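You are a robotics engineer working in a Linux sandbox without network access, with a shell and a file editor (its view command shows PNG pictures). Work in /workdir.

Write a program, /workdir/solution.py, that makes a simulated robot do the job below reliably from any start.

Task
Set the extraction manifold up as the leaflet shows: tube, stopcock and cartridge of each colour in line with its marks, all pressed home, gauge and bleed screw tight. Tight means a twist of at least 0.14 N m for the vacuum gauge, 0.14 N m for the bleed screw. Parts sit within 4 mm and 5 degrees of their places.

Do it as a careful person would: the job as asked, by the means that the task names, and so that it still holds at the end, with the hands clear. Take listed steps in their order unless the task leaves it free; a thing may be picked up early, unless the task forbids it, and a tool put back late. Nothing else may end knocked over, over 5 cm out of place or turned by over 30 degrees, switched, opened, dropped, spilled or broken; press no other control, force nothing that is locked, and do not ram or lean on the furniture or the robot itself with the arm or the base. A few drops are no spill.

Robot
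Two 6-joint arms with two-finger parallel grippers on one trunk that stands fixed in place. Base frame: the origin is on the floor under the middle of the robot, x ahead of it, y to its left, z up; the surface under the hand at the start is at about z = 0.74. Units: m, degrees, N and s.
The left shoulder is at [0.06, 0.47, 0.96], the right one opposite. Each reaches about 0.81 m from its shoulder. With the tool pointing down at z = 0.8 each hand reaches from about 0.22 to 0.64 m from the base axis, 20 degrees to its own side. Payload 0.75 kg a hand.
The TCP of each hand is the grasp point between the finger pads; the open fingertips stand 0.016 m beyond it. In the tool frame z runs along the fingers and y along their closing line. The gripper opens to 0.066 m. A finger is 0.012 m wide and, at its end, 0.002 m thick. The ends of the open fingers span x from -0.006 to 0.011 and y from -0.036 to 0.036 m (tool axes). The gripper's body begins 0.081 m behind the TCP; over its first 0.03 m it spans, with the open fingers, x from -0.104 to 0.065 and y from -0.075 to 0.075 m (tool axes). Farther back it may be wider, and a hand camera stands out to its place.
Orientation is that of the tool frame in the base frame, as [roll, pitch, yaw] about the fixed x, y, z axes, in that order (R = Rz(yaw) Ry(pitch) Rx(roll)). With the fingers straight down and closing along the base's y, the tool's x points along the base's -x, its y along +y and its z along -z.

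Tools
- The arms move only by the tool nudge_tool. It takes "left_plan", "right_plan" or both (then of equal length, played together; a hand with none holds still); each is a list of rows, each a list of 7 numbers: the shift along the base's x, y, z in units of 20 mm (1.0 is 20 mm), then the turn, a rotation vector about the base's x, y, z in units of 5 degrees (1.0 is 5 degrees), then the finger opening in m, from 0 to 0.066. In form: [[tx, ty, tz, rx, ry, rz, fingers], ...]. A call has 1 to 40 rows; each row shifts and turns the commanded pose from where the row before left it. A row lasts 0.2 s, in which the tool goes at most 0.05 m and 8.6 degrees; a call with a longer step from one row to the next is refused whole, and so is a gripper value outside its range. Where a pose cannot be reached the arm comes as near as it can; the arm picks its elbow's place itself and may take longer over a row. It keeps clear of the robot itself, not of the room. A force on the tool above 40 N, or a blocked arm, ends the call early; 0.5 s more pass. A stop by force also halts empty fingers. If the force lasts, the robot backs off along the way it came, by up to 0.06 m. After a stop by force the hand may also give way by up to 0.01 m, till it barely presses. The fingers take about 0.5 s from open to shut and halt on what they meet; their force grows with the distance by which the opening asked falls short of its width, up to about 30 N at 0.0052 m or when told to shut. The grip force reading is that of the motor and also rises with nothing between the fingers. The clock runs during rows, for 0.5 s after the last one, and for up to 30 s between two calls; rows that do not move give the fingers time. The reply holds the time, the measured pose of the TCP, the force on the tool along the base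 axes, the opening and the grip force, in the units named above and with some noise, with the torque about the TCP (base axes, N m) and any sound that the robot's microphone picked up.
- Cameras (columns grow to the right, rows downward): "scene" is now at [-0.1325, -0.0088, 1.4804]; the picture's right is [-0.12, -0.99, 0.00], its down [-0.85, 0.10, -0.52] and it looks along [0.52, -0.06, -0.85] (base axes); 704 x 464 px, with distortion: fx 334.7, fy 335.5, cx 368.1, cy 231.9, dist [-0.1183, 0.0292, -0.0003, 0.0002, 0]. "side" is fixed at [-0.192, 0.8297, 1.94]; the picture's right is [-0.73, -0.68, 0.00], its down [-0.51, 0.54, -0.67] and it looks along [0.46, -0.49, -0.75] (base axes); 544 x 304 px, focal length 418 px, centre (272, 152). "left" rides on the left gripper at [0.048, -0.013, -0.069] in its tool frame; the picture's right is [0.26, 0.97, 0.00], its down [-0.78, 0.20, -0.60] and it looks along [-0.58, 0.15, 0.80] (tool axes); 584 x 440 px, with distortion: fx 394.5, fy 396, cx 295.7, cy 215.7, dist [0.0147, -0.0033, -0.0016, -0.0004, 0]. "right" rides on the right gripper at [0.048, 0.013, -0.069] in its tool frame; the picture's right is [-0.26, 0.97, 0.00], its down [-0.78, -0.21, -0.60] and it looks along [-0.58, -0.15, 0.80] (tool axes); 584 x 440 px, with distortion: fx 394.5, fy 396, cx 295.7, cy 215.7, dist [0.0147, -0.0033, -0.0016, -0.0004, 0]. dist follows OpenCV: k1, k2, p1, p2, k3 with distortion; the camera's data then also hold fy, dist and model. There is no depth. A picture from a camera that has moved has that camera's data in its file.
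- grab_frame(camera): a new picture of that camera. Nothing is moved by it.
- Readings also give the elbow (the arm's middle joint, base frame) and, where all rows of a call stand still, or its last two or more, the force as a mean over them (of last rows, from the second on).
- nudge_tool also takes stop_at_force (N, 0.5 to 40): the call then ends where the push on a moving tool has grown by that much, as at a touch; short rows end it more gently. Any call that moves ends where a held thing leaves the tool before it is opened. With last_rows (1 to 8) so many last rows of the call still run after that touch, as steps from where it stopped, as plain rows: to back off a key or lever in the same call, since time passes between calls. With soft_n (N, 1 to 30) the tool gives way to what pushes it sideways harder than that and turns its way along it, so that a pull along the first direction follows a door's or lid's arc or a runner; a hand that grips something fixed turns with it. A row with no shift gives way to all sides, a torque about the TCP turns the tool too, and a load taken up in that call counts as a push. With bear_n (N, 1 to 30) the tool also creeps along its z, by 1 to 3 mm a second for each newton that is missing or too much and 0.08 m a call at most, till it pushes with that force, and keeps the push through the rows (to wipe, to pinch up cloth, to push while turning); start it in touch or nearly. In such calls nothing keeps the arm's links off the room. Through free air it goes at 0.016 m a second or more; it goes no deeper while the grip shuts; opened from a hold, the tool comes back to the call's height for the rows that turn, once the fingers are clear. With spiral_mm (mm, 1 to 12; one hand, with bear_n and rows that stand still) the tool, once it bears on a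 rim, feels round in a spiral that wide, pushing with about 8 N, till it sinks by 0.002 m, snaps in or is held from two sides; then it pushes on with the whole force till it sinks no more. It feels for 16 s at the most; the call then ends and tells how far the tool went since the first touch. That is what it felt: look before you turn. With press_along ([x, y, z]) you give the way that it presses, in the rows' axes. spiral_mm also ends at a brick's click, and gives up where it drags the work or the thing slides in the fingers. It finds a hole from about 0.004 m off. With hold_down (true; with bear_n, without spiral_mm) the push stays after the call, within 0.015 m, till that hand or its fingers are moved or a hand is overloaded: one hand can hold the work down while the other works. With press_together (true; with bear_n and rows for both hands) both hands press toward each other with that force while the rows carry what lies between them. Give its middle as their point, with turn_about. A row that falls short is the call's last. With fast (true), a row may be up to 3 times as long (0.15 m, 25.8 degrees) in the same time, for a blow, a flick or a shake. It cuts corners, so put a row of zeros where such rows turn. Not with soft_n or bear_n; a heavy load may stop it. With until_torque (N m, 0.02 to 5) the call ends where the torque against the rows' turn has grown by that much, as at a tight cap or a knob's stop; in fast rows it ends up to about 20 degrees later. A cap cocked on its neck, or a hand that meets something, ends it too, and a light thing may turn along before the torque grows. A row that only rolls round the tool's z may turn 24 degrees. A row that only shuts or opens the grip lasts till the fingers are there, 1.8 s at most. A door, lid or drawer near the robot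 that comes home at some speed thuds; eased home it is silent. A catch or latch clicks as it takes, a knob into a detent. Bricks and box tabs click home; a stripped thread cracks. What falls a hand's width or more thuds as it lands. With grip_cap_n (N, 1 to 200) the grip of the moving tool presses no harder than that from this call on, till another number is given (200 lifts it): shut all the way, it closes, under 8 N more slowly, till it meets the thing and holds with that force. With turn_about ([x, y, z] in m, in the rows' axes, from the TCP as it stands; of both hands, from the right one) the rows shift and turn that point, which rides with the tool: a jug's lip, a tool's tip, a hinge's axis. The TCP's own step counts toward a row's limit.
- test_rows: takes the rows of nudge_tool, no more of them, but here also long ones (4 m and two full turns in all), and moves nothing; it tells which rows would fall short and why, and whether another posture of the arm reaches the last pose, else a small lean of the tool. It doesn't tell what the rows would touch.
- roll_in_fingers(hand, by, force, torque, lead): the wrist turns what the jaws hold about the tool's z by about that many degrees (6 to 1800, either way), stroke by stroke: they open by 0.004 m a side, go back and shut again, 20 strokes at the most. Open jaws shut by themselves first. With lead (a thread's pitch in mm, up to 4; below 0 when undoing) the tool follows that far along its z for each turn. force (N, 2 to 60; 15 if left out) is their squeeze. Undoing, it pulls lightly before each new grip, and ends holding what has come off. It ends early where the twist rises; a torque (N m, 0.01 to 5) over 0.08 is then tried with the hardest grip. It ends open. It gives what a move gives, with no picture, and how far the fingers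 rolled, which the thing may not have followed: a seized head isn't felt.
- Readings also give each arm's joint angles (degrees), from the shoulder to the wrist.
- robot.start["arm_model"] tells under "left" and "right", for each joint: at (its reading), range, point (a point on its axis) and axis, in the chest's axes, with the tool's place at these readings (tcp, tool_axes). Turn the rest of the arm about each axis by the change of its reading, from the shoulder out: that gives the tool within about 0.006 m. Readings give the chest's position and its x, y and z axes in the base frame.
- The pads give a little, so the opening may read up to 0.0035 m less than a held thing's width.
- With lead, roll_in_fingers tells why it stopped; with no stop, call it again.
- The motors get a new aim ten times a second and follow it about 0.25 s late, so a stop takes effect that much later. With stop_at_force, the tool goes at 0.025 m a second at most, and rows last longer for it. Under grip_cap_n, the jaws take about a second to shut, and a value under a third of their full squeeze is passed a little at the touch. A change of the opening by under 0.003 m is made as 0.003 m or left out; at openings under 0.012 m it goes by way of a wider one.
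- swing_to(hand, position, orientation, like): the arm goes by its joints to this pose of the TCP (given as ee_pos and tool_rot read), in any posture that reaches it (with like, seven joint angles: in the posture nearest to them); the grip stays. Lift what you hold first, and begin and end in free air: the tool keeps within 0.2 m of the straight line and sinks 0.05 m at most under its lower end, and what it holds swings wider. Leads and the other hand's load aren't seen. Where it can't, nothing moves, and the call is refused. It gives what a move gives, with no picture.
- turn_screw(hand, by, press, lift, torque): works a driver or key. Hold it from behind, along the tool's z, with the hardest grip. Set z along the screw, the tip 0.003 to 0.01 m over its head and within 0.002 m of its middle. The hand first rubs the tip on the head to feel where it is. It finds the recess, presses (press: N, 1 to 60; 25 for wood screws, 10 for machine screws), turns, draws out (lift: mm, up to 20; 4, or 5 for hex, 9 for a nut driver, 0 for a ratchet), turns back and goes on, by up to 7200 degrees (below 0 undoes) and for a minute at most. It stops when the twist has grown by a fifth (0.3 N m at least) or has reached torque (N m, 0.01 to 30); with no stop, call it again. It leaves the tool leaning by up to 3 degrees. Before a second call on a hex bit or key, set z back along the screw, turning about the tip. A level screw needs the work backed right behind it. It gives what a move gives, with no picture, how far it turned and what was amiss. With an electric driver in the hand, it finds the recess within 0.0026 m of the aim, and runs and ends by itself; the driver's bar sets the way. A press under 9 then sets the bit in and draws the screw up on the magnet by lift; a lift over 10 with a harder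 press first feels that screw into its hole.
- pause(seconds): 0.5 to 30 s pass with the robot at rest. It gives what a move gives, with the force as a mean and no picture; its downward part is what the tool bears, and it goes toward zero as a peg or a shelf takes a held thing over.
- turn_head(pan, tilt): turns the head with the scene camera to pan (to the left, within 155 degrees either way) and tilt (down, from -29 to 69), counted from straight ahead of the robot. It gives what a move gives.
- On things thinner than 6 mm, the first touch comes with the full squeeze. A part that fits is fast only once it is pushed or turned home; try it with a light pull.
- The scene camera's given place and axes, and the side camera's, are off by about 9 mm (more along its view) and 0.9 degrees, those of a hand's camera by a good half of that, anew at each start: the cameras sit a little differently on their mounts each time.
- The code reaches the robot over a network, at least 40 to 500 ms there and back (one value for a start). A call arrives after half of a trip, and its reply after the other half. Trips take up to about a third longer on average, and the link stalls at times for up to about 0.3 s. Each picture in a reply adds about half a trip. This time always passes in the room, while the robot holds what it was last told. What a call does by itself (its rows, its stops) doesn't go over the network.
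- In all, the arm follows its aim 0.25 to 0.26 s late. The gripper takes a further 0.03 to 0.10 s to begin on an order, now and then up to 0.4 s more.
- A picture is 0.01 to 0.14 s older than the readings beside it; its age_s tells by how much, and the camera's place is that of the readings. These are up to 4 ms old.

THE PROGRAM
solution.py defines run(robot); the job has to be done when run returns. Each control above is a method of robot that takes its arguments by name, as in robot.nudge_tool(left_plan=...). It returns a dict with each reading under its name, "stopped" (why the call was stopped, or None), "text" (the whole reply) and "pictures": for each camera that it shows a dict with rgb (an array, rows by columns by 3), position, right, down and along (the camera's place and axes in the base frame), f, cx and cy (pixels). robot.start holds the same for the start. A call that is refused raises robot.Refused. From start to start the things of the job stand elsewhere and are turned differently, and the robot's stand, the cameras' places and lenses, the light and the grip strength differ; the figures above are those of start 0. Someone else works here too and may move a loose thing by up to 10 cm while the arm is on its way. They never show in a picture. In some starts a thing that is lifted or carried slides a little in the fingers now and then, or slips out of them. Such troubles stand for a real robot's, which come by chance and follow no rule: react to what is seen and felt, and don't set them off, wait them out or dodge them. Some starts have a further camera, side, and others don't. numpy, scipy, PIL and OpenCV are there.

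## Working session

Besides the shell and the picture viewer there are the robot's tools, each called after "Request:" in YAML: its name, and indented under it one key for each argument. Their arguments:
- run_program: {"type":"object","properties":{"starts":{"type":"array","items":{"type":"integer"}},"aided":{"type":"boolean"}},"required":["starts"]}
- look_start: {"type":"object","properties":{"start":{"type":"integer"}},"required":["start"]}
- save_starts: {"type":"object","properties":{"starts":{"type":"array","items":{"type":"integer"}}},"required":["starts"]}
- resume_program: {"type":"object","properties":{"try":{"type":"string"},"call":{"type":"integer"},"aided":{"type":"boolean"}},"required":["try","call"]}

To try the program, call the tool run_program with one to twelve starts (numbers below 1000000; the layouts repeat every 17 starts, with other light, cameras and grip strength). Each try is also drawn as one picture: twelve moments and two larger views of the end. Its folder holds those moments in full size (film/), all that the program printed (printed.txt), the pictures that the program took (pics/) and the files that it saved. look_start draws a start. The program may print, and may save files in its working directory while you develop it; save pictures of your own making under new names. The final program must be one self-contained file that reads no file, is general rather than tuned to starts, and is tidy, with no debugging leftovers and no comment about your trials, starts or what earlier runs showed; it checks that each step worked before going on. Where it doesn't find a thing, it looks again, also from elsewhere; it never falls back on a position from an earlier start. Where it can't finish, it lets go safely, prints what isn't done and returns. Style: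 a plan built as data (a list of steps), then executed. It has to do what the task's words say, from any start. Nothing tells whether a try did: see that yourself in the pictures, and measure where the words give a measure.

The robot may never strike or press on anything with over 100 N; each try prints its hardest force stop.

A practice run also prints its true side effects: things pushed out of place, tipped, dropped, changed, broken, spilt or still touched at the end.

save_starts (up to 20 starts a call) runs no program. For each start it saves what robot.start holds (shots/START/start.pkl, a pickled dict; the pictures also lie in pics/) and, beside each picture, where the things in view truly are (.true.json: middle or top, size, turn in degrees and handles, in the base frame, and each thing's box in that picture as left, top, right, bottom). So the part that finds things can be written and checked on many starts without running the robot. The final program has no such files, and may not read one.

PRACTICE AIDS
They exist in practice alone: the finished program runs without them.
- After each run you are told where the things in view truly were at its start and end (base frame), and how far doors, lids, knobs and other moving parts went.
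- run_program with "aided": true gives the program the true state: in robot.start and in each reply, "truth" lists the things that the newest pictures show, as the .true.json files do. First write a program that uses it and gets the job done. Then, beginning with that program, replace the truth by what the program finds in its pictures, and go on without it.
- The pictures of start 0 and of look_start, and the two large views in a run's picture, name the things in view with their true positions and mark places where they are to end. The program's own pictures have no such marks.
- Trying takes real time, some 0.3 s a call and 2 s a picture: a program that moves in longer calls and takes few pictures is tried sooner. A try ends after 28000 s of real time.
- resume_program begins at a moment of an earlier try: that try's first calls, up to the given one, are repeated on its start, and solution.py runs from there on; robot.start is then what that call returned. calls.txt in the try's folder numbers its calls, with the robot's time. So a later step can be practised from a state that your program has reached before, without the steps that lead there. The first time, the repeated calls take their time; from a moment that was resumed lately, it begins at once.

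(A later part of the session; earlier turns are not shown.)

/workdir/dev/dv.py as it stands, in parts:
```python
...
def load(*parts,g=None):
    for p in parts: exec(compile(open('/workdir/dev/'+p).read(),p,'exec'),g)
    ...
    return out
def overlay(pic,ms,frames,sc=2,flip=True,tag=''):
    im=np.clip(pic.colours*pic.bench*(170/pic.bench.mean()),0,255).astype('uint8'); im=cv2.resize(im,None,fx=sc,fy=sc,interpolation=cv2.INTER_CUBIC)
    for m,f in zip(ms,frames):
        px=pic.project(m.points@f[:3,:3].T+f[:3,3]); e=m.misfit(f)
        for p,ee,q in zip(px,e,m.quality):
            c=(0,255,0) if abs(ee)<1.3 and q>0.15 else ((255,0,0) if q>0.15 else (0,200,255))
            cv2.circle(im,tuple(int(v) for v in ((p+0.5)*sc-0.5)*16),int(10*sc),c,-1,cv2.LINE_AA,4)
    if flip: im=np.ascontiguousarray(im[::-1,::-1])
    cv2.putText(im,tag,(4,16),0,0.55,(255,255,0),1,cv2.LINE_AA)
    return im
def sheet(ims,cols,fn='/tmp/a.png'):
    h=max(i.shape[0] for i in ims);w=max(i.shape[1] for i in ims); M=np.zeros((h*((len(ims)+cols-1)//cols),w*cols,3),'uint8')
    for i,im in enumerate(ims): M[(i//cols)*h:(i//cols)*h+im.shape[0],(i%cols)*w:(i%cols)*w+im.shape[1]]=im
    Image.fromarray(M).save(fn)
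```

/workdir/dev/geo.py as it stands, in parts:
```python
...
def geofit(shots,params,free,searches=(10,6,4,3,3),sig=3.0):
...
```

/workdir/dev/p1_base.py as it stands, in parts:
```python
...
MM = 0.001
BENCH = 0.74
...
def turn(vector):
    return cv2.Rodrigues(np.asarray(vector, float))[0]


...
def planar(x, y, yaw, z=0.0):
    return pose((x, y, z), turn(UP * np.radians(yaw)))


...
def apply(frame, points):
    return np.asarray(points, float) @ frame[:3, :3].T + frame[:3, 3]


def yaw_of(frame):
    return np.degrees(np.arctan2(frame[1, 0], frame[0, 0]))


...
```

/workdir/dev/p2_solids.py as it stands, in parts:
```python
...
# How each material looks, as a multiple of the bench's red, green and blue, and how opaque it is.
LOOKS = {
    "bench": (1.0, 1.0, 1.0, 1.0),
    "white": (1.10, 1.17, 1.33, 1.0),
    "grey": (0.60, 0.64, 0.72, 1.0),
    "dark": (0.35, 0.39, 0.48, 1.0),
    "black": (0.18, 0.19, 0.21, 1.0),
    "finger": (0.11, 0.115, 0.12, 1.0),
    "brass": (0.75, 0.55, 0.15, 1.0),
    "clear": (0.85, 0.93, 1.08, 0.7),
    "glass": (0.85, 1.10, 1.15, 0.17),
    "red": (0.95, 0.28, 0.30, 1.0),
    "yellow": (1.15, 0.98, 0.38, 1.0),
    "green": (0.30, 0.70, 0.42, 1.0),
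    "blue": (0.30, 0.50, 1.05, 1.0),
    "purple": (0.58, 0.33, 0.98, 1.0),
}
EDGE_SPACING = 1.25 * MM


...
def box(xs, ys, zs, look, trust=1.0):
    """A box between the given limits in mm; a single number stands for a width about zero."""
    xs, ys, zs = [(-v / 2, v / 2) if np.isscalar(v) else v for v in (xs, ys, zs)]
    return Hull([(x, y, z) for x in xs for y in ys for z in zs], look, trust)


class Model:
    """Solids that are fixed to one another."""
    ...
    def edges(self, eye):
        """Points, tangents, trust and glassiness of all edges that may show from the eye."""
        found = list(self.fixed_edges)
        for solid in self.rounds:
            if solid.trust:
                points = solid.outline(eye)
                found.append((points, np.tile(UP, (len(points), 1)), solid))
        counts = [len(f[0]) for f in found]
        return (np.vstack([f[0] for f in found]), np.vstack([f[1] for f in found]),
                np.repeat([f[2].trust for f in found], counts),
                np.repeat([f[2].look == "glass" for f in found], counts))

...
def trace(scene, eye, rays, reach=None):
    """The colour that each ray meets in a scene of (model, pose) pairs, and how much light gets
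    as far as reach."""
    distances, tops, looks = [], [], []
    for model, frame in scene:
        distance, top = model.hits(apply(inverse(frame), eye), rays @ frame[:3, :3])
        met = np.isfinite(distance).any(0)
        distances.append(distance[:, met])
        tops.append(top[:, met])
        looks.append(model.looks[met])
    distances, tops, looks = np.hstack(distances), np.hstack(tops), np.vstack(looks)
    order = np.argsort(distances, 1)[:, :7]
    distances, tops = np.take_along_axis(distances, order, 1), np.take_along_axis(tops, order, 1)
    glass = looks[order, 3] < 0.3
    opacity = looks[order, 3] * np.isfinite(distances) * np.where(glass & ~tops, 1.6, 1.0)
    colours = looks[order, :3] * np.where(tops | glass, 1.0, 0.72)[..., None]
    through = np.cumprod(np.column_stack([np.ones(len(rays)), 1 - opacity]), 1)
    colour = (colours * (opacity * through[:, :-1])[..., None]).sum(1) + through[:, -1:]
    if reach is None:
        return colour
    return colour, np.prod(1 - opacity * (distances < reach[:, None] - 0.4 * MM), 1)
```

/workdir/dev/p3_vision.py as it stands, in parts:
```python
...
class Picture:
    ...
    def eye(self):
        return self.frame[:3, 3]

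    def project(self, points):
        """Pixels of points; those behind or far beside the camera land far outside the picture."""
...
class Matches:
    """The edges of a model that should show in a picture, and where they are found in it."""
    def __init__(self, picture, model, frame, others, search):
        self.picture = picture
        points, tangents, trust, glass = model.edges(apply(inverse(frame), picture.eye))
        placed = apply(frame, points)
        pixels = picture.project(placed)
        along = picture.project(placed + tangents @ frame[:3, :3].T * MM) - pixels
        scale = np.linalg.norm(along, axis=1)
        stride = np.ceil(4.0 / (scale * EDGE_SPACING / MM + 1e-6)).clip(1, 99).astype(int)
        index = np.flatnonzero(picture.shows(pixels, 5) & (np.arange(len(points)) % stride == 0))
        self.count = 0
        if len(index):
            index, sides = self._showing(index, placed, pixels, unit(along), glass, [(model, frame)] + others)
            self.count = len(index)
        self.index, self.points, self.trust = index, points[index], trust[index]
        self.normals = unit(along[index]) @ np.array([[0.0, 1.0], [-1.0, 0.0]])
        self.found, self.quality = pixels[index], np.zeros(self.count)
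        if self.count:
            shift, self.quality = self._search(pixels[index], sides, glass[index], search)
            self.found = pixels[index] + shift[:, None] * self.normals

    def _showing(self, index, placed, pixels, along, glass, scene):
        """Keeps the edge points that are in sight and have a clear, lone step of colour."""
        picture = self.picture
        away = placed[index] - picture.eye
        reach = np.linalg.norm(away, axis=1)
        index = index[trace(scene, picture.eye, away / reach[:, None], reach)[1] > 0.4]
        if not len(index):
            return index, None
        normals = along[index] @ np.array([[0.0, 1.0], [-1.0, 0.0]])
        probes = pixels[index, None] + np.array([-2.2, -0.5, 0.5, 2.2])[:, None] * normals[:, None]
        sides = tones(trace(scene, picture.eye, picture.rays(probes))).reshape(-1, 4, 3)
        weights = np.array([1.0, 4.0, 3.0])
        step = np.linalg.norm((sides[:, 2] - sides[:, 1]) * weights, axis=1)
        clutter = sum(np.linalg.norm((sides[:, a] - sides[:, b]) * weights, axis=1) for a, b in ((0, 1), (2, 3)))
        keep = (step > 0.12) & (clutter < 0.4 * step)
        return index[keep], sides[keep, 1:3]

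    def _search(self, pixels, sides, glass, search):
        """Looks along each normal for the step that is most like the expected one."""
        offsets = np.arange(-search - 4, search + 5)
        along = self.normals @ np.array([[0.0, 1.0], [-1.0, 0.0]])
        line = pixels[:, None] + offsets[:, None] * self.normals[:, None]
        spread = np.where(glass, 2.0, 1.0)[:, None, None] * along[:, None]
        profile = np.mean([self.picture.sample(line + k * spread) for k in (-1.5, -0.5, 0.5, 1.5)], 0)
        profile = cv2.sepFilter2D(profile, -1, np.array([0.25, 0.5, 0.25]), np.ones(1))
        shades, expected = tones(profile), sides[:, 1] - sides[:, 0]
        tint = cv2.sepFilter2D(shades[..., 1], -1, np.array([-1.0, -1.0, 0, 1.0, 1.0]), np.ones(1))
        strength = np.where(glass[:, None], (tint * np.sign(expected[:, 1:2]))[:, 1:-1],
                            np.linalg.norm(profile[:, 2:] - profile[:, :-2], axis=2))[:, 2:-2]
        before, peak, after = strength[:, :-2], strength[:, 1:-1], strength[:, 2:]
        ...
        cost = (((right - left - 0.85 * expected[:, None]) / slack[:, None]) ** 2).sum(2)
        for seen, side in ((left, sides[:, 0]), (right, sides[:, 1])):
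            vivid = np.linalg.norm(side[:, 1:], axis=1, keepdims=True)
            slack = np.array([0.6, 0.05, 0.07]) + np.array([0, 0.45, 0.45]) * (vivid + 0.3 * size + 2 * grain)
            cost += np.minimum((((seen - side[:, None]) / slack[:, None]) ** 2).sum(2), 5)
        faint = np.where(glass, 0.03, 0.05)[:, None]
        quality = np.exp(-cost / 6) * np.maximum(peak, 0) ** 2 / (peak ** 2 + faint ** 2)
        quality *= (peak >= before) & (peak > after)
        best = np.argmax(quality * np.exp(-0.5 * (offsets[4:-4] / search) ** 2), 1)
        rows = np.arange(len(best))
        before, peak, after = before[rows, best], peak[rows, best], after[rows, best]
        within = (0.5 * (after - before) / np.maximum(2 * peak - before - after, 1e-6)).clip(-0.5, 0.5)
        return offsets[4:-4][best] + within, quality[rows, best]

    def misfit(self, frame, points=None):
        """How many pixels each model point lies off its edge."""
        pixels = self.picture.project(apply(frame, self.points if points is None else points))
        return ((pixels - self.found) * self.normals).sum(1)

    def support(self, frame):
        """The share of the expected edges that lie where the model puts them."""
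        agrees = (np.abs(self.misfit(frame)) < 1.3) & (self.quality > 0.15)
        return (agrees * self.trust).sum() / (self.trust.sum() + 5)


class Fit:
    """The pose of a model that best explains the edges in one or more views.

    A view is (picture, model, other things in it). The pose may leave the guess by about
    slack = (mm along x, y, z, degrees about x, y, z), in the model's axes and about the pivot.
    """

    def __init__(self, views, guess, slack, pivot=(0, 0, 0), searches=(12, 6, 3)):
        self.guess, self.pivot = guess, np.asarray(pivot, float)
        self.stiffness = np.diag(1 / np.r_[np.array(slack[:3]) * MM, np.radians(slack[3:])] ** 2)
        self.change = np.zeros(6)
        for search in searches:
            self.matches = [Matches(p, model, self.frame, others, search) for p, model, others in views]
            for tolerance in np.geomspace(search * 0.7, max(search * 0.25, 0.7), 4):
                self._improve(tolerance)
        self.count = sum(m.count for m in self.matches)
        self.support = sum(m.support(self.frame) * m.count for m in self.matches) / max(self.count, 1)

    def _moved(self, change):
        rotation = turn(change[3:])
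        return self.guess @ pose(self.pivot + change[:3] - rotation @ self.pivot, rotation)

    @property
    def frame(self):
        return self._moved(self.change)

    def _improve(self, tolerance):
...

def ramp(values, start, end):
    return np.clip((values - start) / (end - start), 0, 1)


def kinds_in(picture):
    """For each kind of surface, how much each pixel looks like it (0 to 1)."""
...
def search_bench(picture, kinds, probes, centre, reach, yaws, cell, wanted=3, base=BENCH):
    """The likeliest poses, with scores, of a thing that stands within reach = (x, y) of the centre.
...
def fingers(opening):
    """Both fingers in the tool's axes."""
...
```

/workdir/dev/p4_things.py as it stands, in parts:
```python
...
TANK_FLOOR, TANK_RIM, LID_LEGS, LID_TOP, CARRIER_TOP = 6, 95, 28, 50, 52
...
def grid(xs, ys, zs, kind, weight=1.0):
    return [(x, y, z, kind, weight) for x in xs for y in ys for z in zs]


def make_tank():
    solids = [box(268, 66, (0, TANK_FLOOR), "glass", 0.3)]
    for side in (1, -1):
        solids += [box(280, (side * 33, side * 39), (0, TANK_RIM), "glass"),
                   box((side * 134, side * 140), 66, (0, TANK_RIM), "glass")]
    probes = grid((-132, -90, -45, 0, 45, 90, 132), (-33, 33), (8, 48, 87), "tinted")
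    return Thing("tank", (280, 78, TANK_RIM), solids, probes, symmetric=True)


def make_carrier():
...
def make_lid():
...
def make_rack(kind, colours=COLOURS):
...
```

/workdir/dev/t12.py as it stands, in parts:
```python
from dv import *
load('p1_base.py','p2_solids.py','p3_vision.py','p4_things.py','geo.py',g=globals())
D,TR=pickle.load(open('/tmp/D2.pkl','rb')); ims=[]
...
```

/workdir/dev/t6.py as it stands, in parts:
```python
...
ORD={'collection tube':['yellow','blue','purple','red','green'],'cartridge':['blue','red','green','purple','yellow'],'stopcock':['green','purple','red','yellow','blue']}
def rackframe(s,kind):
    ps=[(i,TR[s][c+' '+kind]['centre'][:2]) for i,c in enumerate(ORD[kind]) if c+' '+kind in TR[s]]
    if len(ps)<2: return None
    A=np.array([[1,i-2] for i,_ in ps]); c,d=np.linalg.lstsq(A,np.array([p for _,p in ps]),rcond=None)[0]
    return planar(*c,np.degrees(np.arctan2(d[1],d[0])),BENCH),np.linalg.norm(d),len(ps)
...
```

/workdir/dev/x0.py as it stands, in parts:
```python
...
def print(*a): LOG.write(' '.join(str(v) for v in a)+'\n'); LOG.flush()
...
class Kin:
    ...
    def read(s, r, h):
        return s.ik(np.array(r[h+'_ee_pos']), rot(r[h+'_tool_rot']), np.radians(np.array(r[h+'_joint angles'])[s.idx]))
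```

View /tmp/a.png

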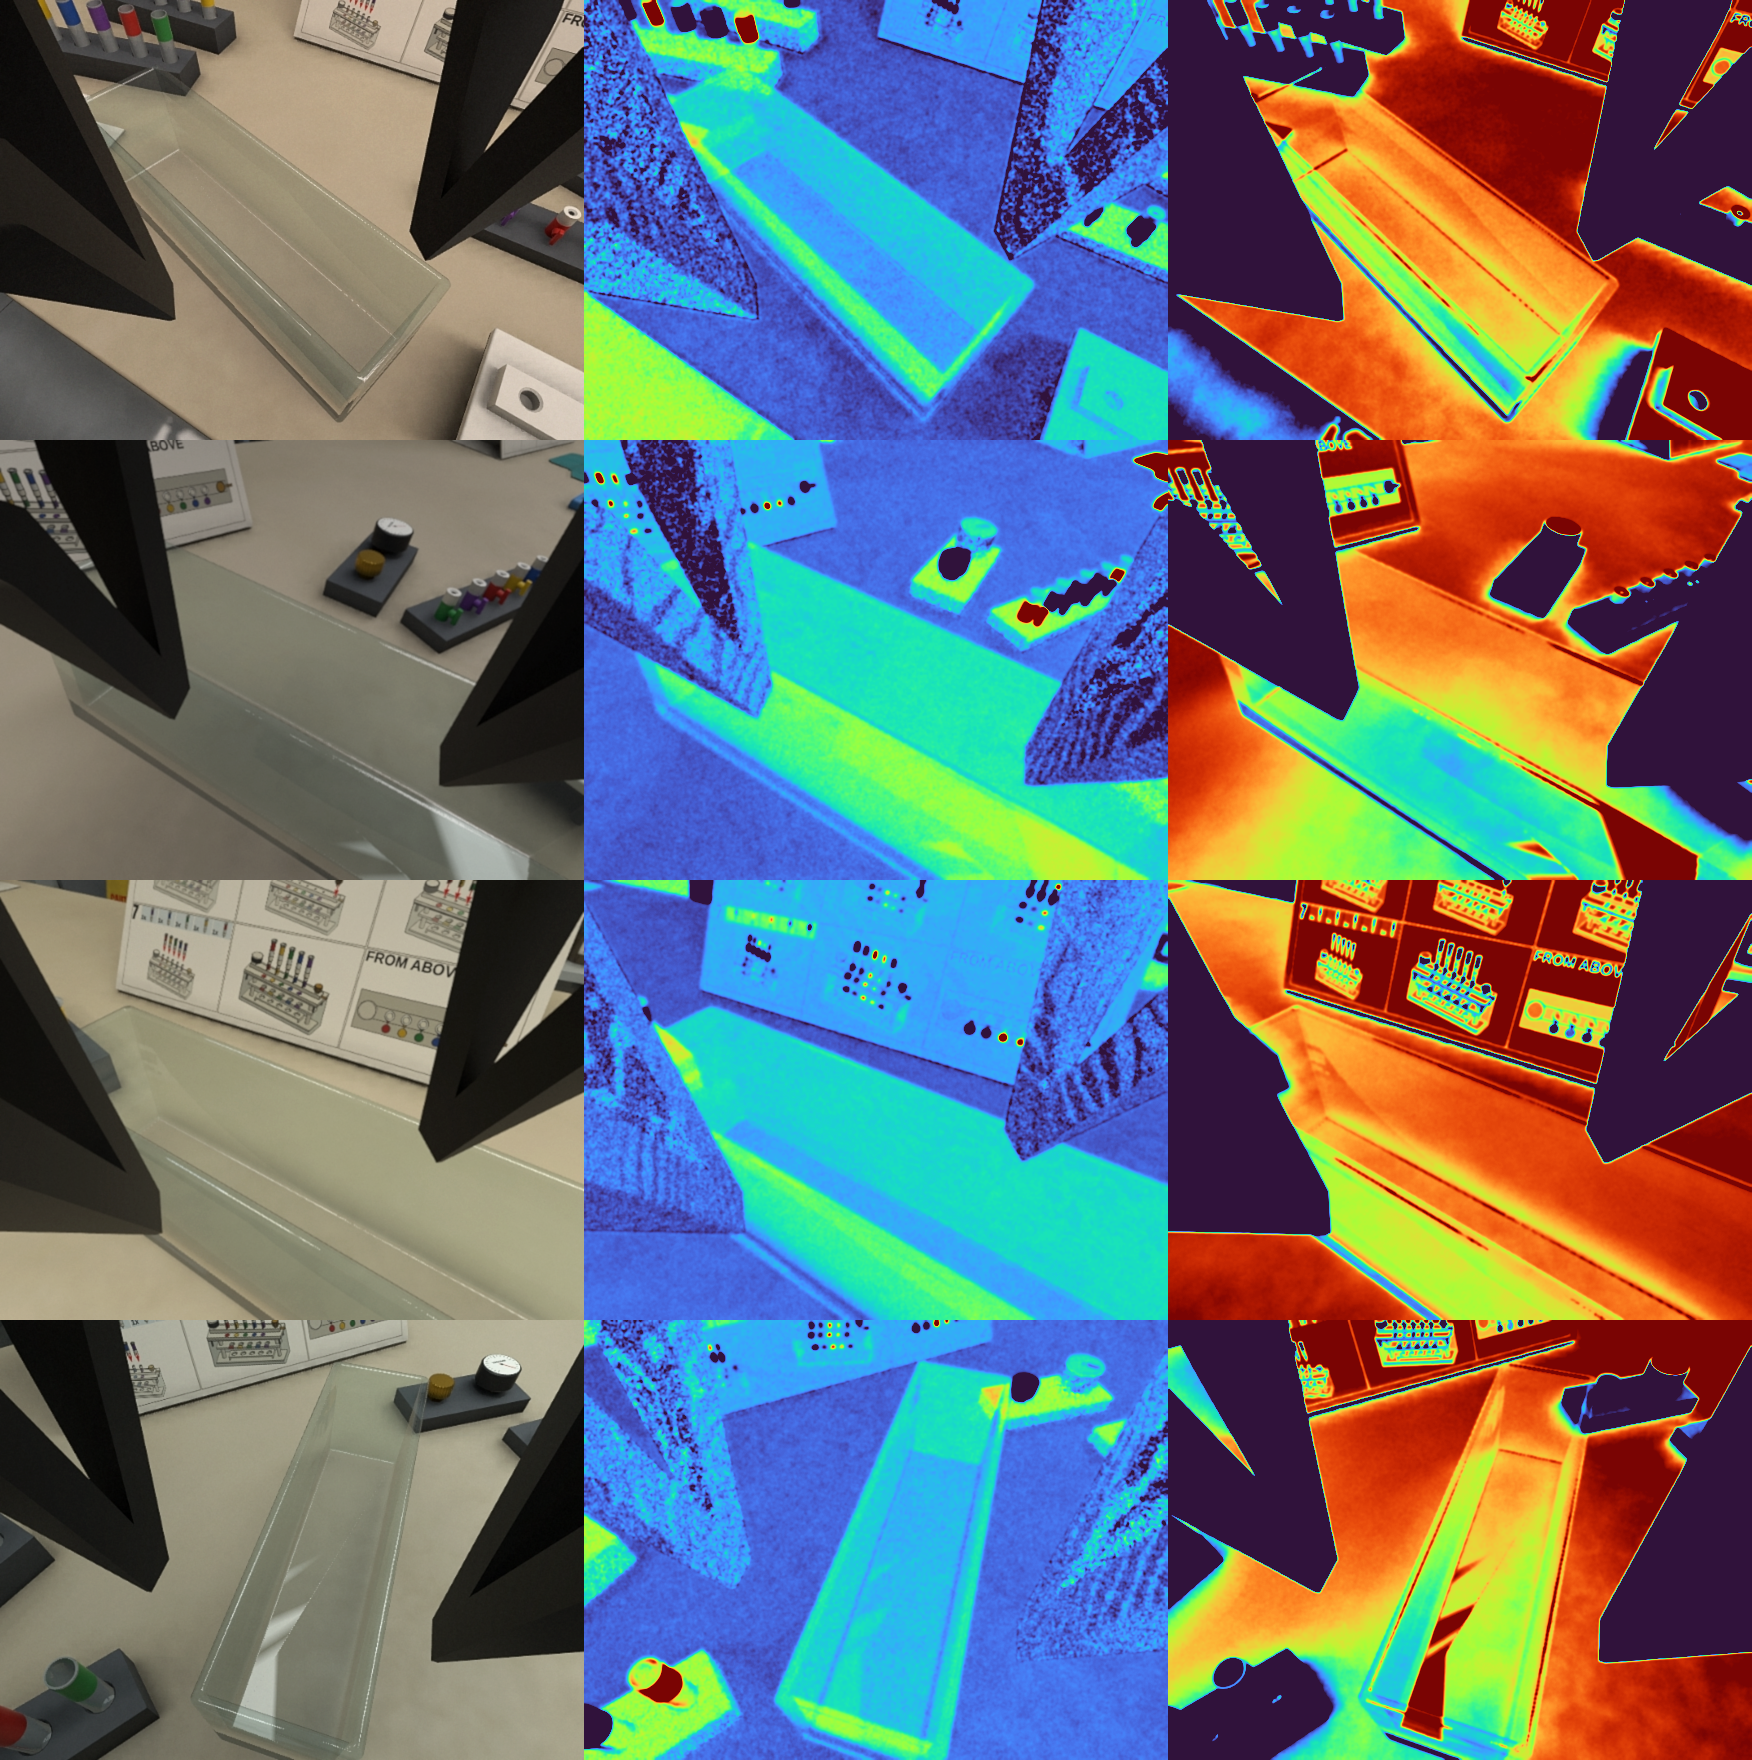

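```bash
cd /workdir/dev; python - <<'E'
import re
s=open('p2_solids.py').read()
a=s.index('LOOKS = {'); b=s.index('EDGE_SPACING')
s=s[:a]+'''LOOKS = {
    "white": (1.20, 1.27, 1.42, 1.0),
    "grey": (0.60, 0.63, 0.70, 1.0),
    "dark": (0.41, 0.45, 0.54, 1.0),
    "black": (0.22, 0.23, 0.27, 1.0),
    "finger": (0.16, 0.17, 0.19, 1.0),
    "brass": (0.80, 0.62, 0.17, 1.0),
    "clear": (0.62, 0.68, 0.78, 0.65),
    "glass": (0.60, 0.80, 0.83, 0.27),
    "glass floor": (0.60, 0.80, 0.83, 0.14),
    "red": (1.10, 0.38, 0.40, 1.0),
    "yellow": (1.30, 1.18, 0.40, 1.0),
    "green": (0.42, 0.88, 0.60, 1.0),
    "blue": (0.42, 0.65, 1.38, 1.0),
    "purple": (0.72, 0.52, 1.18, 1.0),
}
SIDE_LIGHT = np.array([0.56, 0.53, 0.48])
'''+s[b:]
s=s.replace('''    glass = looks[order, 3] < 0.3
    opacity = looks[order, 3] * np.isfinite(distances) * np.where(glass & ~tops, 1.6, 1.0)
    colours = looks[order, :3] * np.where(tops | glass, 1.0, 0.72)[..., None]
''','''    opacity = looks[order, 3] * np.isfinite(distances)
    colours = looks[order, :3] * np.where((tops | (opacity < 1))[..., None], 1.0, SIDE_LIGHT)
''').replace('f[2].look == "glass"','f[2].look.startswith("glass")')
open('p2_solids.py','w').write(s)
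E
cat > t13.py <<'E'
from dv import *
load('p1_base.py','p2_solids.py','p3_vision.py','p4_things.py','geo.py',g=globals())
D,TR=pickle.load(open('/tmp/D2.pkl','rb'))
def tank(q):
    d=q['d']; S=[box(280-2*q['df'],78-2*q['df'],(q['df'],q['f']),'glass floor',0.3)]
    for s in(1,-1): S+=[box(280-2*d,(s*q['i'],s*(39-d)),(q['w0'],95-d),'glass'),box((s*(101+q['i']),s*(140-d)),2*q['i'],(q['w0'],95-d),'glass')]
    return Model(S)
q=dict(d=.5,df=.5,f=5.,i=33.5,w0=6.)
th=make_tank(); sh=[]
for tag,pic,others,s in D:
    if 'tank' not in tag: continue
    f0=planar(*TR[s]['manifold tank']['centre'][:2],TR[s]['manifold tank']['yaw'],BENCH); m=tank(q)
    cands=[f0]+[f for sc,f in search_bench(pic,kinds_in(pic),th.probes,f0[:2,3],(.03,.03),yaw_of(f0)+np.arange(-8,9,2),0.002,1)]
    b=max([Fit([(pic,m,others)],f,(8,8,8,4,4,4),searches=(20,12,6,4)) for f in cands],key=lambda f:f.support)
    sh.append(dict(views=[(pic,tank,others)],frame=b.frame,slack=(8,8,8,4,4,4),tag=tag))
geofit(sh,q,list(q),searches=(6,4,4,3),sig=2.)
sh.sort(key=lambda s:s['fit'].support)
sheet([overlay(s['views'][0][0],s['fit'].matches,[s['fit'].frame],1,tag=s['tag']+' %.2f'%s['fit'].support) for s in sh[::4]],3)
E
python t13.py
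```

```text
d=0.17(0.14) df=0.28(0.33) f=4.95(0.60) i=33.52(0.13) w0=6.76(0.36)
support [0.76, 0.92, 0.45, 0.59, 0.77, 0.71, 0.52, 0.57, 0.67, 0.58, 0.55, 0.78, 0.82, 0.68, 0.65, 0.62, 0.61, 0.65, 0.51, 0.42, 0.58, 0.62, 0.55, 0.53, 0.63, 0.66, 0.69, 0.72, 0.63, 0.82, 0.47, 0.55, 0.65, 0.53]
```

View /tmp/a.png

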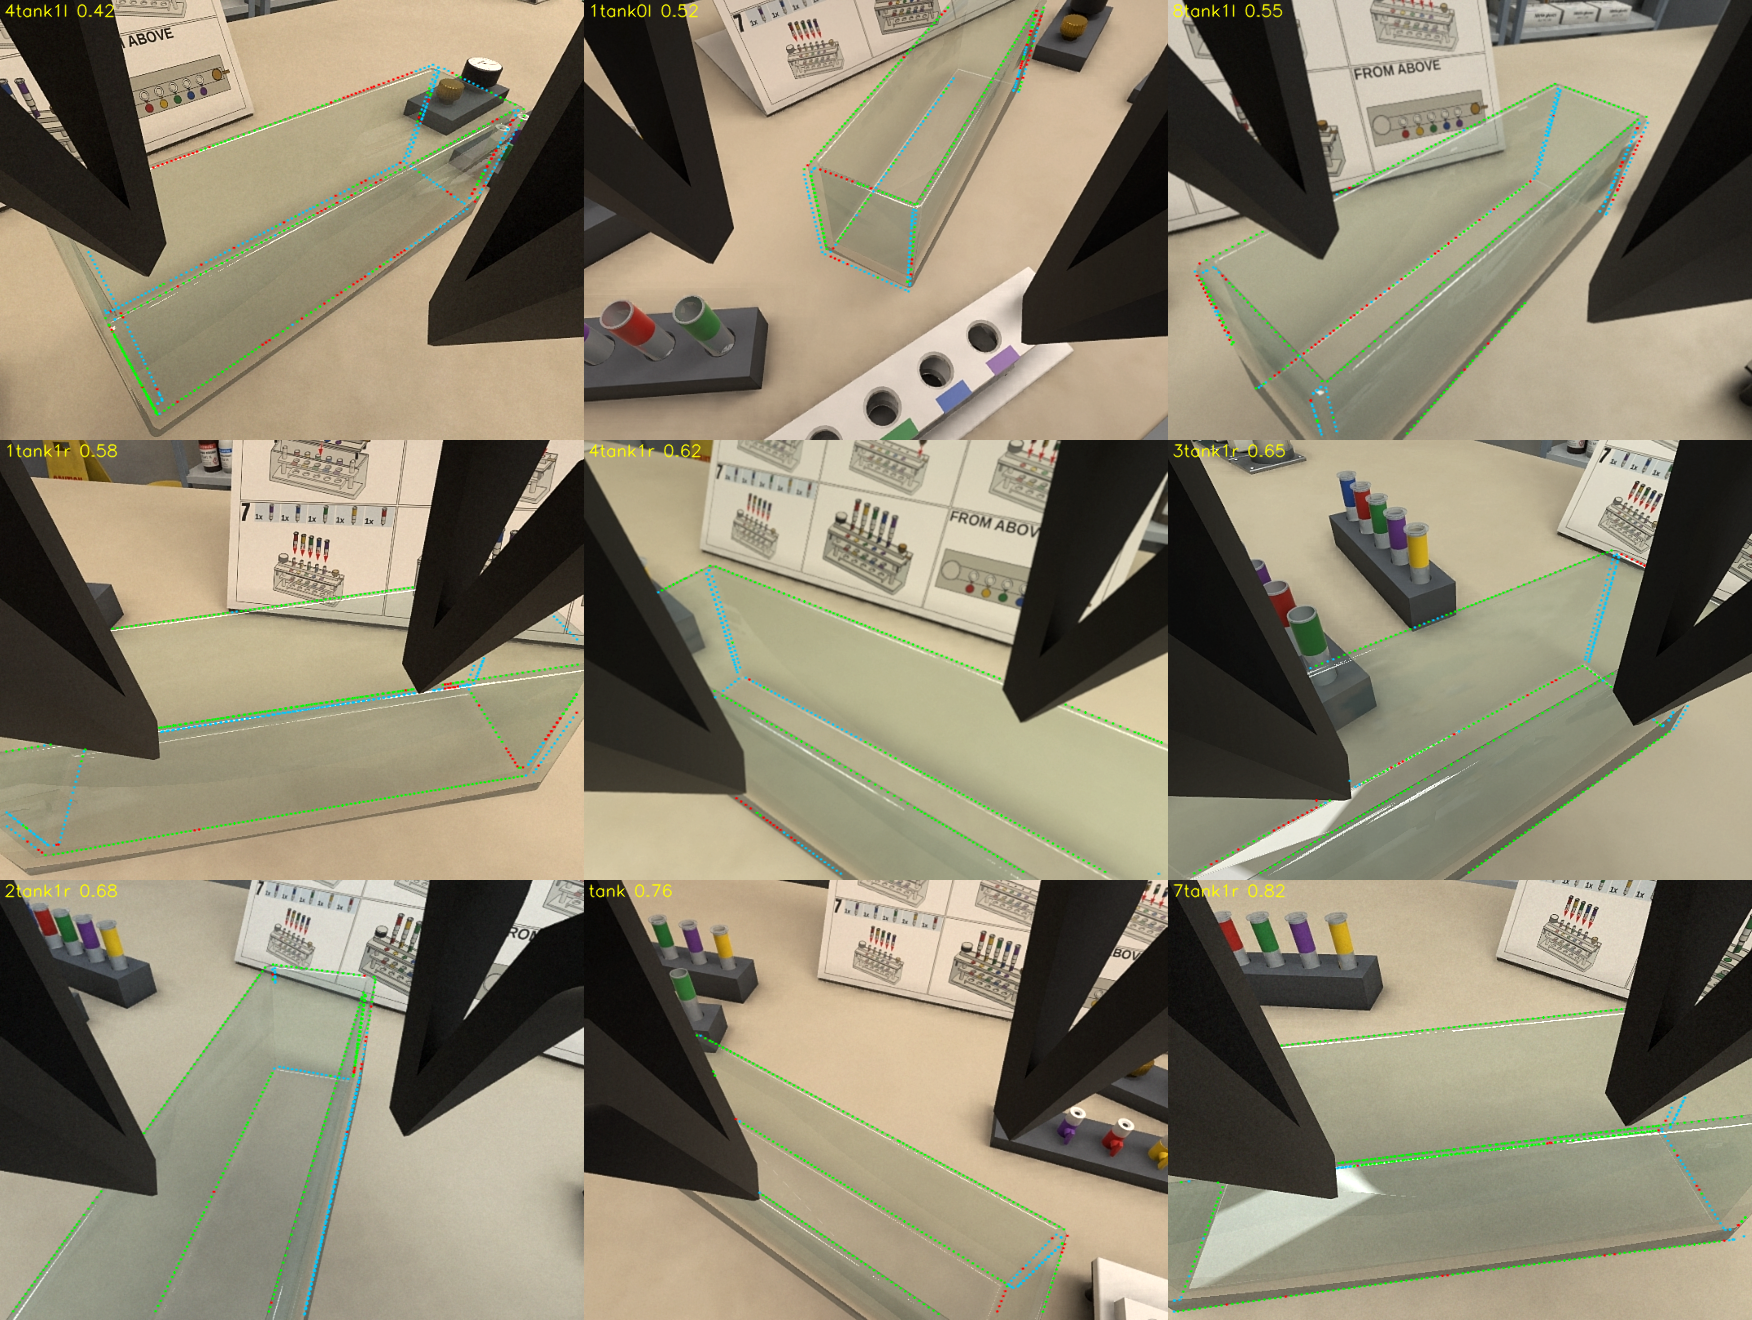

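```bash
cd /workdir/dev; python - <<'E'
s=open('p2_solids.py').read()
s=s.replace('''    "glass": (0.60, 0.80, 0.83, 0.27),
    "glass floor": (0.60, 0.80, 0.83, 0.14),
''','''    "glass": (0.62, 0.82, 0.85, 0.14),
    "glass edges": (1.0, 1.0, 1.0, 0.0),
''').replace('[:, :7]','[:, :9]')
open('p2_solids.py','w').write(s)
s=open('p3_vision.py').read()
s=s.replace('keep = (step > 0.12) &','keep = (step > np.where(glass[index], 0.08, 0.12)) &')
open('p3_vision.py','w').write(s)
s=open('t13.py').read()
a=s.index('def tank(q)'); b=s.index('th=make_tank')
s=s[:a]+'''def tank(q):
    d=q['d']; X,Y,Z,x,y,f=140-d,39-d,95-q['dz'],q['ix'],q['i'],q['f']; e=0.05
    S=[box(2*X,2*Y,(q['df'],Z),'glass edges'),box(2*x,2*y,(f,Z),'glass edges'),box(2*x,2*y,(f-e,f),'glass',0)]
    for s in(1,-1):
        for a,b,z in((X,Y,q['df']),(x,y,f)): S+=[box(2*a,(s*b,s*b+e),(z,Z),'glass',0),box((s*a,s*a+e),2*b,(z,Z),'glass',0)]
        S+=[box(2*X,(s*y,s*Y),(Z-e,Z),'glass',0),box((s*x,s*X),2*y,(Z-e,Z),'glass',0)]
    return Model(S)
q=dict(d=.3,dz=.3,df=.3,f=6.,i=33.3,ix=134.3)
'''+s[b:].replace('list(q),searches','[k for k in q if k!="d"],searches')
open('t13.py','w').write(s)
E
time python t13.py
```

```text
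dz=-0.32(0.89) df=-1.71(0.90) f=7.20(0.91) i=32.90(0.08) ix=134.37(0.13)
support [0.8, 0.67, 0.69, 0.85, 0.83, 0.77, 0.51, 0.58, 0.77, 0.71, 0.87, 0.88, 0.86, 0.9, 0.81, 0.8, 0.78, 0.81, 0.5, 0.72, 0.75, 0.88, 0.73, 0.71, 0.84, 0.86, 0.75, 0.77, 0.78, 0.73, 0.54, 0.45, 0.66, 0.69]
real	0m12.718s
user	0m23.657s
sys	0m0.368s
```

View /tmp/a.png

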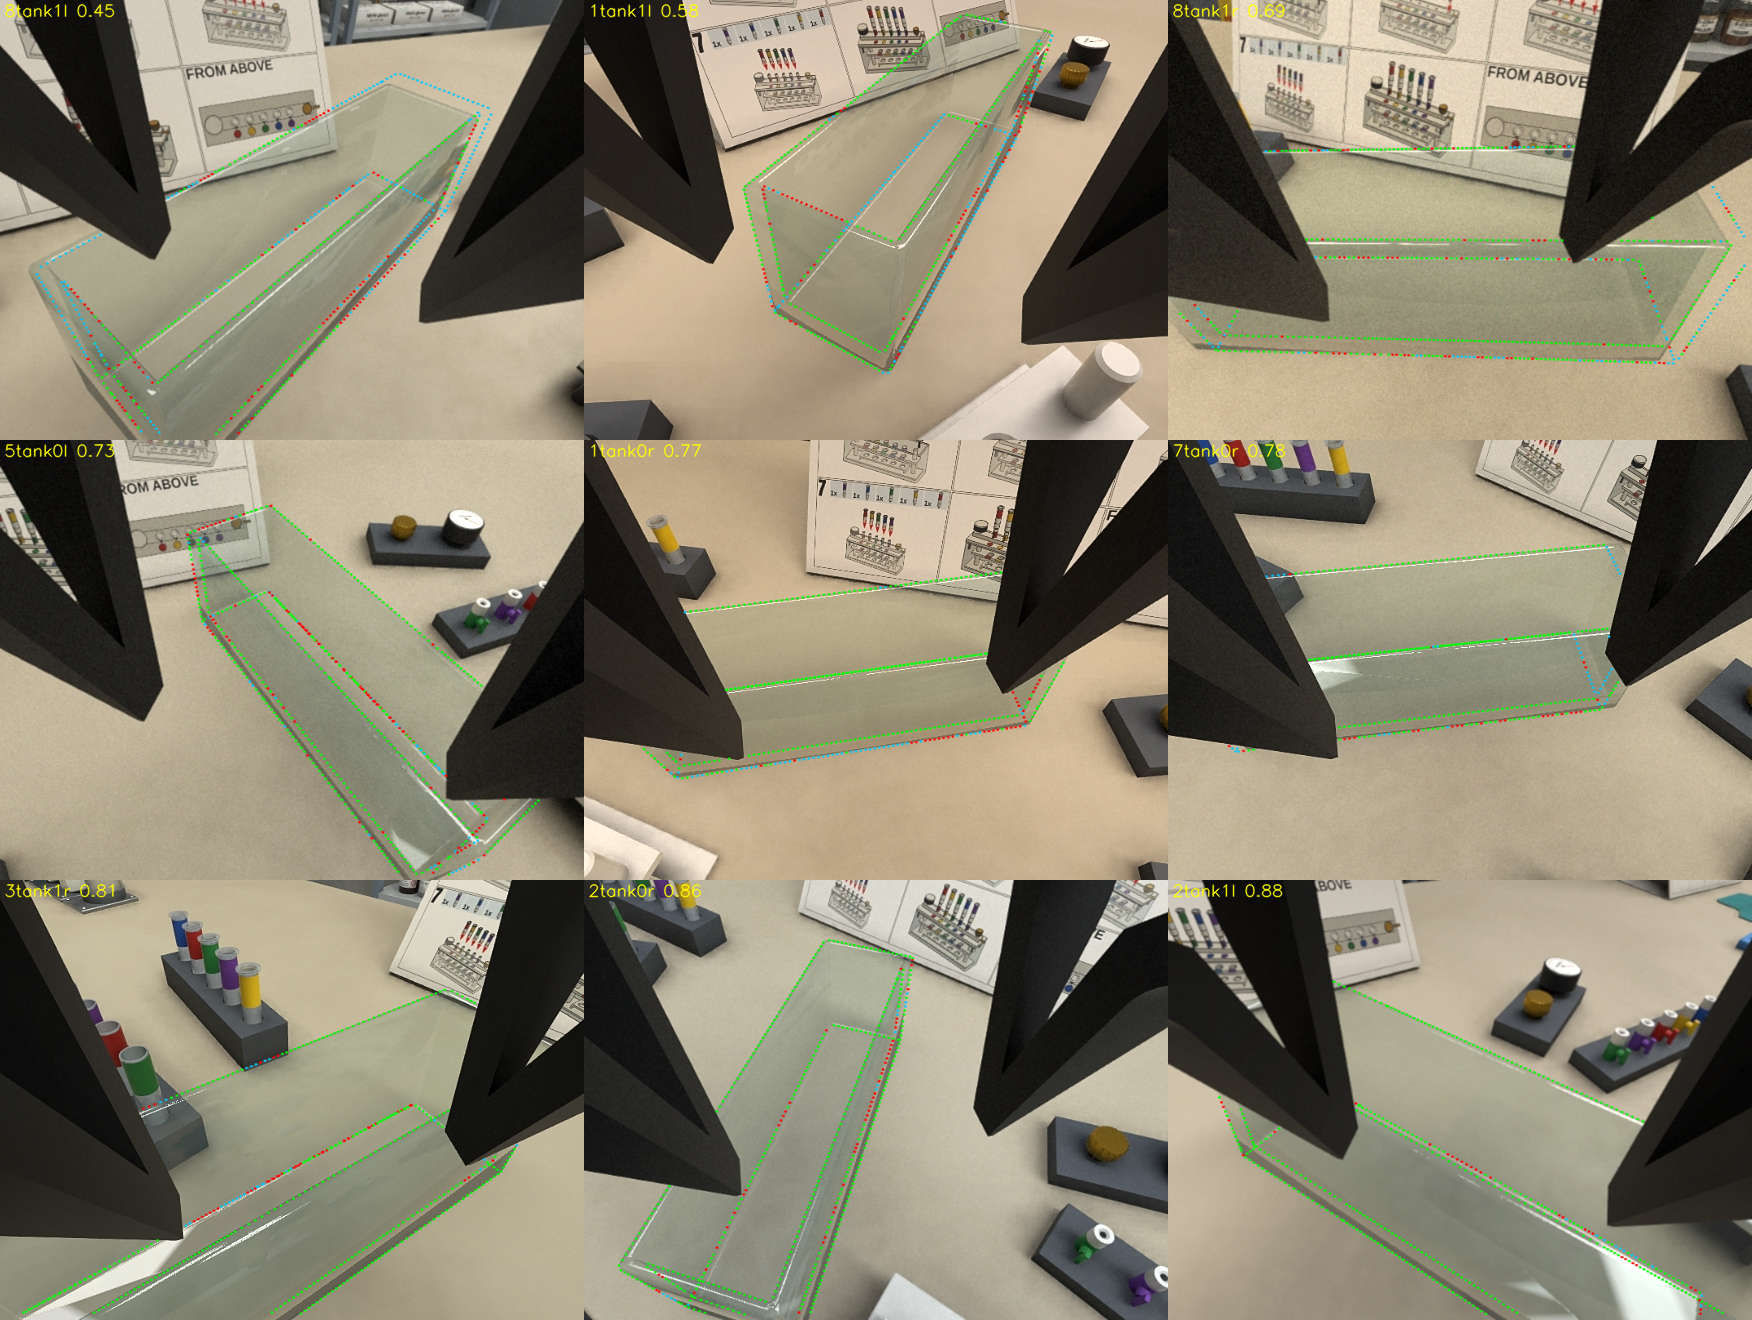

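```bash
cd /workdir/dev; python - <<'E'
s=open('p3_vision.py').read()
s=s.replace('''        self.found, self.quality = pixels[index], np.zeros(self.count)
        if self.count:
            shift, self.quality = self._search(pixels[index], sides, glass[index], search)
            self.found = pixels[index] + shift[:, None] * self.normals
''','''        self.pixels = pixels[index]
        self.shifts = self.steps = np.zeros((0, 2 * search + 1))
        if self.count:
            self.shifts, self.steps = self._search(sides, glass[index], search)
''')
s=s.replace('''    def _search(self, pixels, sides, glass, search):
        """Looks along each normal for the step that is most like the expected one."""''','''    def _search(self, sides, glass, search):
        """The steps of colour along each normal: where they lie, and how like the expected one they are."""''')
s=s.replace('line = pixels[:, None] + offsets','line = self.pixels[:, None] + offsets')
a=s.index('        best = np.argmax(quality * np.exp'); b=s.index('def ramp(')
s=s[:a]+'''        within = (0.5 * (after - before) / np.maximum(2 * peak - before - after, 1e-6)).clip(-0.5, 0.5)
        return offsets[4:-4] + within, quality

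    def predict(self, frame):
        """How many pixels each edge shifts along its normal if the model stands at frame."""
        return ((self.picture.project(apply(frame, self.points)) - self.pixels) * self.normals).sum(1)


class Fit:
    """The pose of a model that best explains the edges in a picture with other things in it.

    The pose may leave the guess by about slack = (mm along x, y, z, degrees about x, y, z), in the
    model's axes and about the pivot. Edges are searched for within fewer and fewer pixels.
    """

    def __init__(self, picture, model, others, guess, slack, pivot=(0, 0, 0), searches=(24, 8, 4)):
        self.guess, self.pivot = guess, np.asarray(pivot, float)
        self.stiffness = np.diag(1 / np.r_[np.array(slack[:3]) * MM, np.radians(slack[3:])] ** 2)
        self.change = np.zeros(6)
        for search in searches:
            self.matches = Matches(picture, model, self.frame, others, search)
            if search > 6 and self.matches.steps.any():
                self._vote(search)
            for tolerance in np.geomspace(1.0 + search / 6, 0.7 + search / 16, 4):
                self._improve(tolerance)
        self._judge()

    def _moved(self, change):
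        rotation = turn(change[3:])
        return self.guess @ pose(self.pivot + change[:3] - rotation @ self.pivot, rotation)

    @property
    def frame(self):
        return self._moved(self.change)

    def _linearise(self):
        shifts = self.matches.predict(self.frame)
        moved = [self.matches.predict(self._moved(self.change + 1e-6 * axis)) for axis in np.eye(6)]
        return shifts, (np.column_stack(moved) - shifts[:, None]) / 1e-6

    def _nearest(self, shifts, tolerance):
        """For each edge, how far the likeliest step lies from it, and how good that step is."""
        errors = shifts[:, None] - self.matches.shifts
        best = np.argmax(self.matches.steps / (1 + (errors / (2 * tolerance)) ** 2), 1)[:, None]
        return np.take_along_axis(errors, best, 1)[:, 0], np.take_along_axis(self.matches.steps, best, 1)[:, 0]

    def _vote(self, search):
        """Draws poses from handfuls of steps and takes the one that the most telling edges agree with."""
        slopes, steps, trust = self._linearise()[1], self.matches.steps, self.matches.trust
        spread = np.linalg.inv(slopes.T @ (slopes * trust[:, None]) / 4 + self.stiffness)
        say = np.sqrt(((slopes @ spread) * slopes).sum(1)) * trust
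        chances = (steps ** 2 * say[:, None]).ravel()
        drawn = np.random.default_rng(0).choice(chances.size, (1500, 8), p=chances / chances.sum())
        chosen, shifts = slopes[drawn // steps.shape[1]], self.matches.shifts.ravel()[drawn][..., None]
        across = chosen.transpose(0, 2, 1) / 2
        changes = np.linalg.solve(across @ chosen + self.stiffness,
                                  across @ shifts - (self.stiffness @ self.change)[:, None])[..., 0]
        changes[0] = 0
        width = 0.8 + search / 16
        near = cv2.GaussianBlur(steps, (0, 0), width, sigmaY=0.01, borderType=cv2.BORDER_CONSTANT) * 2.5 * width
        near = np.pad(np.minimum(near, steps.max(1, keepdims=True)), ((0, 0), (1, 1)))
        columns = np.rint(changes @ slopes.T).astype(int).clip(-search - 1, search + 1) + search + 1
        strain = (((self.change + changes) @ self.stiffness) * (self.change + changes)).sum(1)
        self.change = self.change + changes[np.argmax(near[np.arange(len(say)), columns] @ say / say.sum() - 0.004 * strain)]

    def _improve(self, tolerance):
        shifts, slopes = self._linearise()
        errors, quality = self._nearest(shifts, tolerance)
        weights = quality * self.matches.trust / (1 + (errors / tolerance) ** 2) ** 2 / (2 * tolerance) ** 2
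        self.information = slopes.T @ (slopes * weights[:, None]) + self.stiffness
        self.change = self.change - np.linalg.solve(
            self.information, slopes.T @ (weights * errors) + self.stiffness @ self.change)

    def _judge(self):
        """support is the share of the expected edges that are where the model puts them, weakest the
        same for the direction with the least of it, and doubt how far the pivot may be off."""
        shifts, slopes = self._linearise()
        errors, quality = self._nearest(shifts, 1.0)
        trust = self.matches.trust
        agreed = trust * (np.abs(errors) < 1.5) * (quality > 0.12)
        expected, found = [slopes.T @ (slopes * share[:, None]) / 20 + self.stiffness for share in (trust, agreed)]
        self.support = agreed.sum() / (trust.sum() + 5)
        self.weakest = min(np.linalg.eigvals(np.linalg.solve(expected, found)).real.min(), self.support)
        self.doubt = np.sqrt(np.trace(np.linalg.inv(self.information)[:3, :3]))


'''+s[b:]
open('p3_vision.py','w').write(s)
s=open('p4_things.py').read()
a=s.index('    solids = [box(268, 66, (0, TANK_FLOOR)'); b=s.index('    probes = grid((-132')
s=s[:a]+'''    """Each glass surface tints what lies behind it, so the tank is made of thin sheets."""
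    def sheet(level):
        return level - 0.05, level

    solids = [box(279.4, 77.4, (0, TANK_RIM), "glass edges"), box(268.4, 66, (TANK_FLOOR, TANK_RIM), "glass edges"),
              box(268.4, 66, sheet(TANK_FLOOR), "glass", 0)]
    for side in (1, -1):
        for x, y, bottom in ((139.7, 38.7, 0), (134.2, 33, TANK_FLOOR)):
            solids += [box(2 * x, sheet(side * y), (bottom, TANK_RIM), "glass", 0),
                       box(sheet(side * x), 2 * y, (bottom, TANK_RIM), "glass", 0)]
        solids += [box(279.4, (side * 33, side * 38.7), sheet(TANK_RIM), "glass", 0),
                   box((side * 134.2, side * 139.7), 66, sheet(TANK_RIM), "glass", 0)]
'''+s[b:]
open('p4_things.py','w').write(s)
s=open('dv.py').read()
a=s.index('def overlay'); b=s.index('def sheet')
s=s[:a]+'''def overlay(pic,fits,sc=1,flip=True,tag=''):
    im=np.clip(pic.colours*pic.bench*(170/pic.bench.mean()),0,255).astype('uint8'); im=cv2.resize(im,None,fx=sc,fy=sc,interpolation=cv2.INTER_CUBIC)
    for ft in fits:
        m,f=ft.matches,ft.frame
        px=pic.project(m.points@f[:3,:3].T+f[:3,3]); e,qq=ft._nearest(m.predict(f),1.0)
        for p,ee,q in zip(px,e,qq):
            c=(0,255,0) if abs(ee)<1.5 and q>0.12 else ((255,0,0) if q>0.12 else (0,200,255))
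            cv2.circle(im,tuple(int(v) for v in ((p+0.5)*sc-0.5)*16),int(12*sc**.5),c,-1,cv2.LINE_AA,4)
    if flip: im=np.ascontiguousarray(im[::-1,::-1])
    cv2.putText(im,tag,(4,16),0,0.5,(255,255,0),1,cv2.LINE_AA)
    return im
'''+s[b:]
open('dv.py','w').write(s)
E
cat > t14.py <<'E'
import os; os.environ['OMP_NUM_THREADS']='1'
import sys; sys.argv.append('y')
exec(open('t6.py').read()); load('p4_things.py',g=globals())
D,_=pickle.load(open('/tmp/D2.pkl','rb')); rng=np.random.default_rng(1); stat={}; bad=[]; T=[]
for tag,pic,others,s in D:
    if tag[-1] in'lr' and 'tank' not in tag and tag[0].isdigit(): continue
    others=[(fingers(0.066),others[0][1])]
    ths=[(make_rack(k.split()[-1],ORD[k]),rackframe(s,k)[0]) for k in ORD]+[(th,planar(*TR[s][n]['centre'][:2],TR[s][n]['yaw'],BENCH)) for th,n in((make_lid(),'manifold lid'),(make_carrier(),'tube carrier'),(make_tank(),'manifold tank'))]
    for th,f0 in ths:
        if Matches(pic,th.model,f0,others,3).count<200 or (th.name=='tank')!=('tank' in tag): continue
        fs=[]
        for k in range(6):
            g=f0@pose(rng.normal(size=3)*0.006,turn(rng.normal(size=3)*0.02)); t0=time.time()
            fs.append(Fit(pic,th.model,others,g,(12,12,12,4,4,4),searches=(48,16,6,4))); T.append(time.time()-t0)
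        b=max(fs,key=lambda f:f.support+f.weakest)
        for f in fs:
            e=np.linalg.norm(f.frame[:3,3]-b.frame[:3,3])*1e3; stat.setdefault(th.name,[]).append((e,f.support,f.weakest,f.doubt*1e3))
        if b.weakest<0.5: bad.append(overlay(pic,[b],tag='%s %.2f %.2f d%.1f'%(tag,b.support,b.weakest,b.doubt*1e3)))
for k,a in stat.items():
    a=np.array(a); g=a[:,0]<1.5; print(k,len(a),'conv %.2f'%g.mean(),'good sup/weak p10,50',np.percentile(a[g,1:3],[10,50],axis=0).ravel(),'bad:',a[~g].round(2).tolist()[:12])
print(np.mean(T),len(bad)); sheet(bad[:9],3)
E
time python t14.py
```

```text
lid 30 conv 0.73 good sup/weak p10,50 [0.689 0.252 0.794 0.655] bad: [[16.75, 0.6, 0.04, 1.22], [21.83, 0.58, 0.1, 4.26], [21.86, 0.57, 0.19, 3.91], [6.47, 0.85, 0.07, 3.51], [5.13, 0.69, 0.16, 3.96], [1.62, 0.76, 0.13, 3.84], [5.27, 0.86, 0.1, 3.77], [2.17, 0.77, 0.16, 3.74]]
stopcock rack 18 conv 1.00 good sup/weak p10,50 [0.966 0.924 0.972 0.945] bad: []
tank 204 conv 0.96 good sup/weak p10,50 [0.59  0.297 0.736 0.455] bad: [[3.62, 0.75, 0.09, 0.69], [32.4, 0.57, 0.18, 1.57], [24.62, 0.59, 0.19, 1.57], [13.9, 0.63, 0.07, 3.67], [1.54, 0.72, 0.38, 1.71], [2.68, 0.75, 0.43, 0.56], [20.8, 0.71, 0.18, 1.93], [22.0, 0.62, 0.17, 3.44]]
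tube rack 24 conv 0.88 good sup/weak p10,50 [0.551 0.207 0.942 0.802] bad: [[9.64, 0.4, 0.19, 3.25], [12.24, 0.37, 0.19, 3.03], [18.16, 0.46, 0.05, 1.71]]
cartridge rack 24 conv 0.79 good sup/weak p10,50 [0.948 0.782 0.958 0.849] bad: [[23.27, 0.42, 0.2, 5.85], [12.89, 0.4, 0.2, 4.87], [5.54, 0.42, 0.21, 6.18], [31.31, 0.27, 0.13, 7.82], [10.92, 0.46, 0.27, 4.64]]
carrier 24 conv 0.92 good sup/weak p10,50 [0.58  0.474 0.691 0.521] bad: [[14.58, 0.44, 0.15, 1.06], [10.21, 0.47, 0.21, 0.91]]
0.07670381628436806 25
real	0m28.465s
user	0m27.804s
sys	0m0.652s
```

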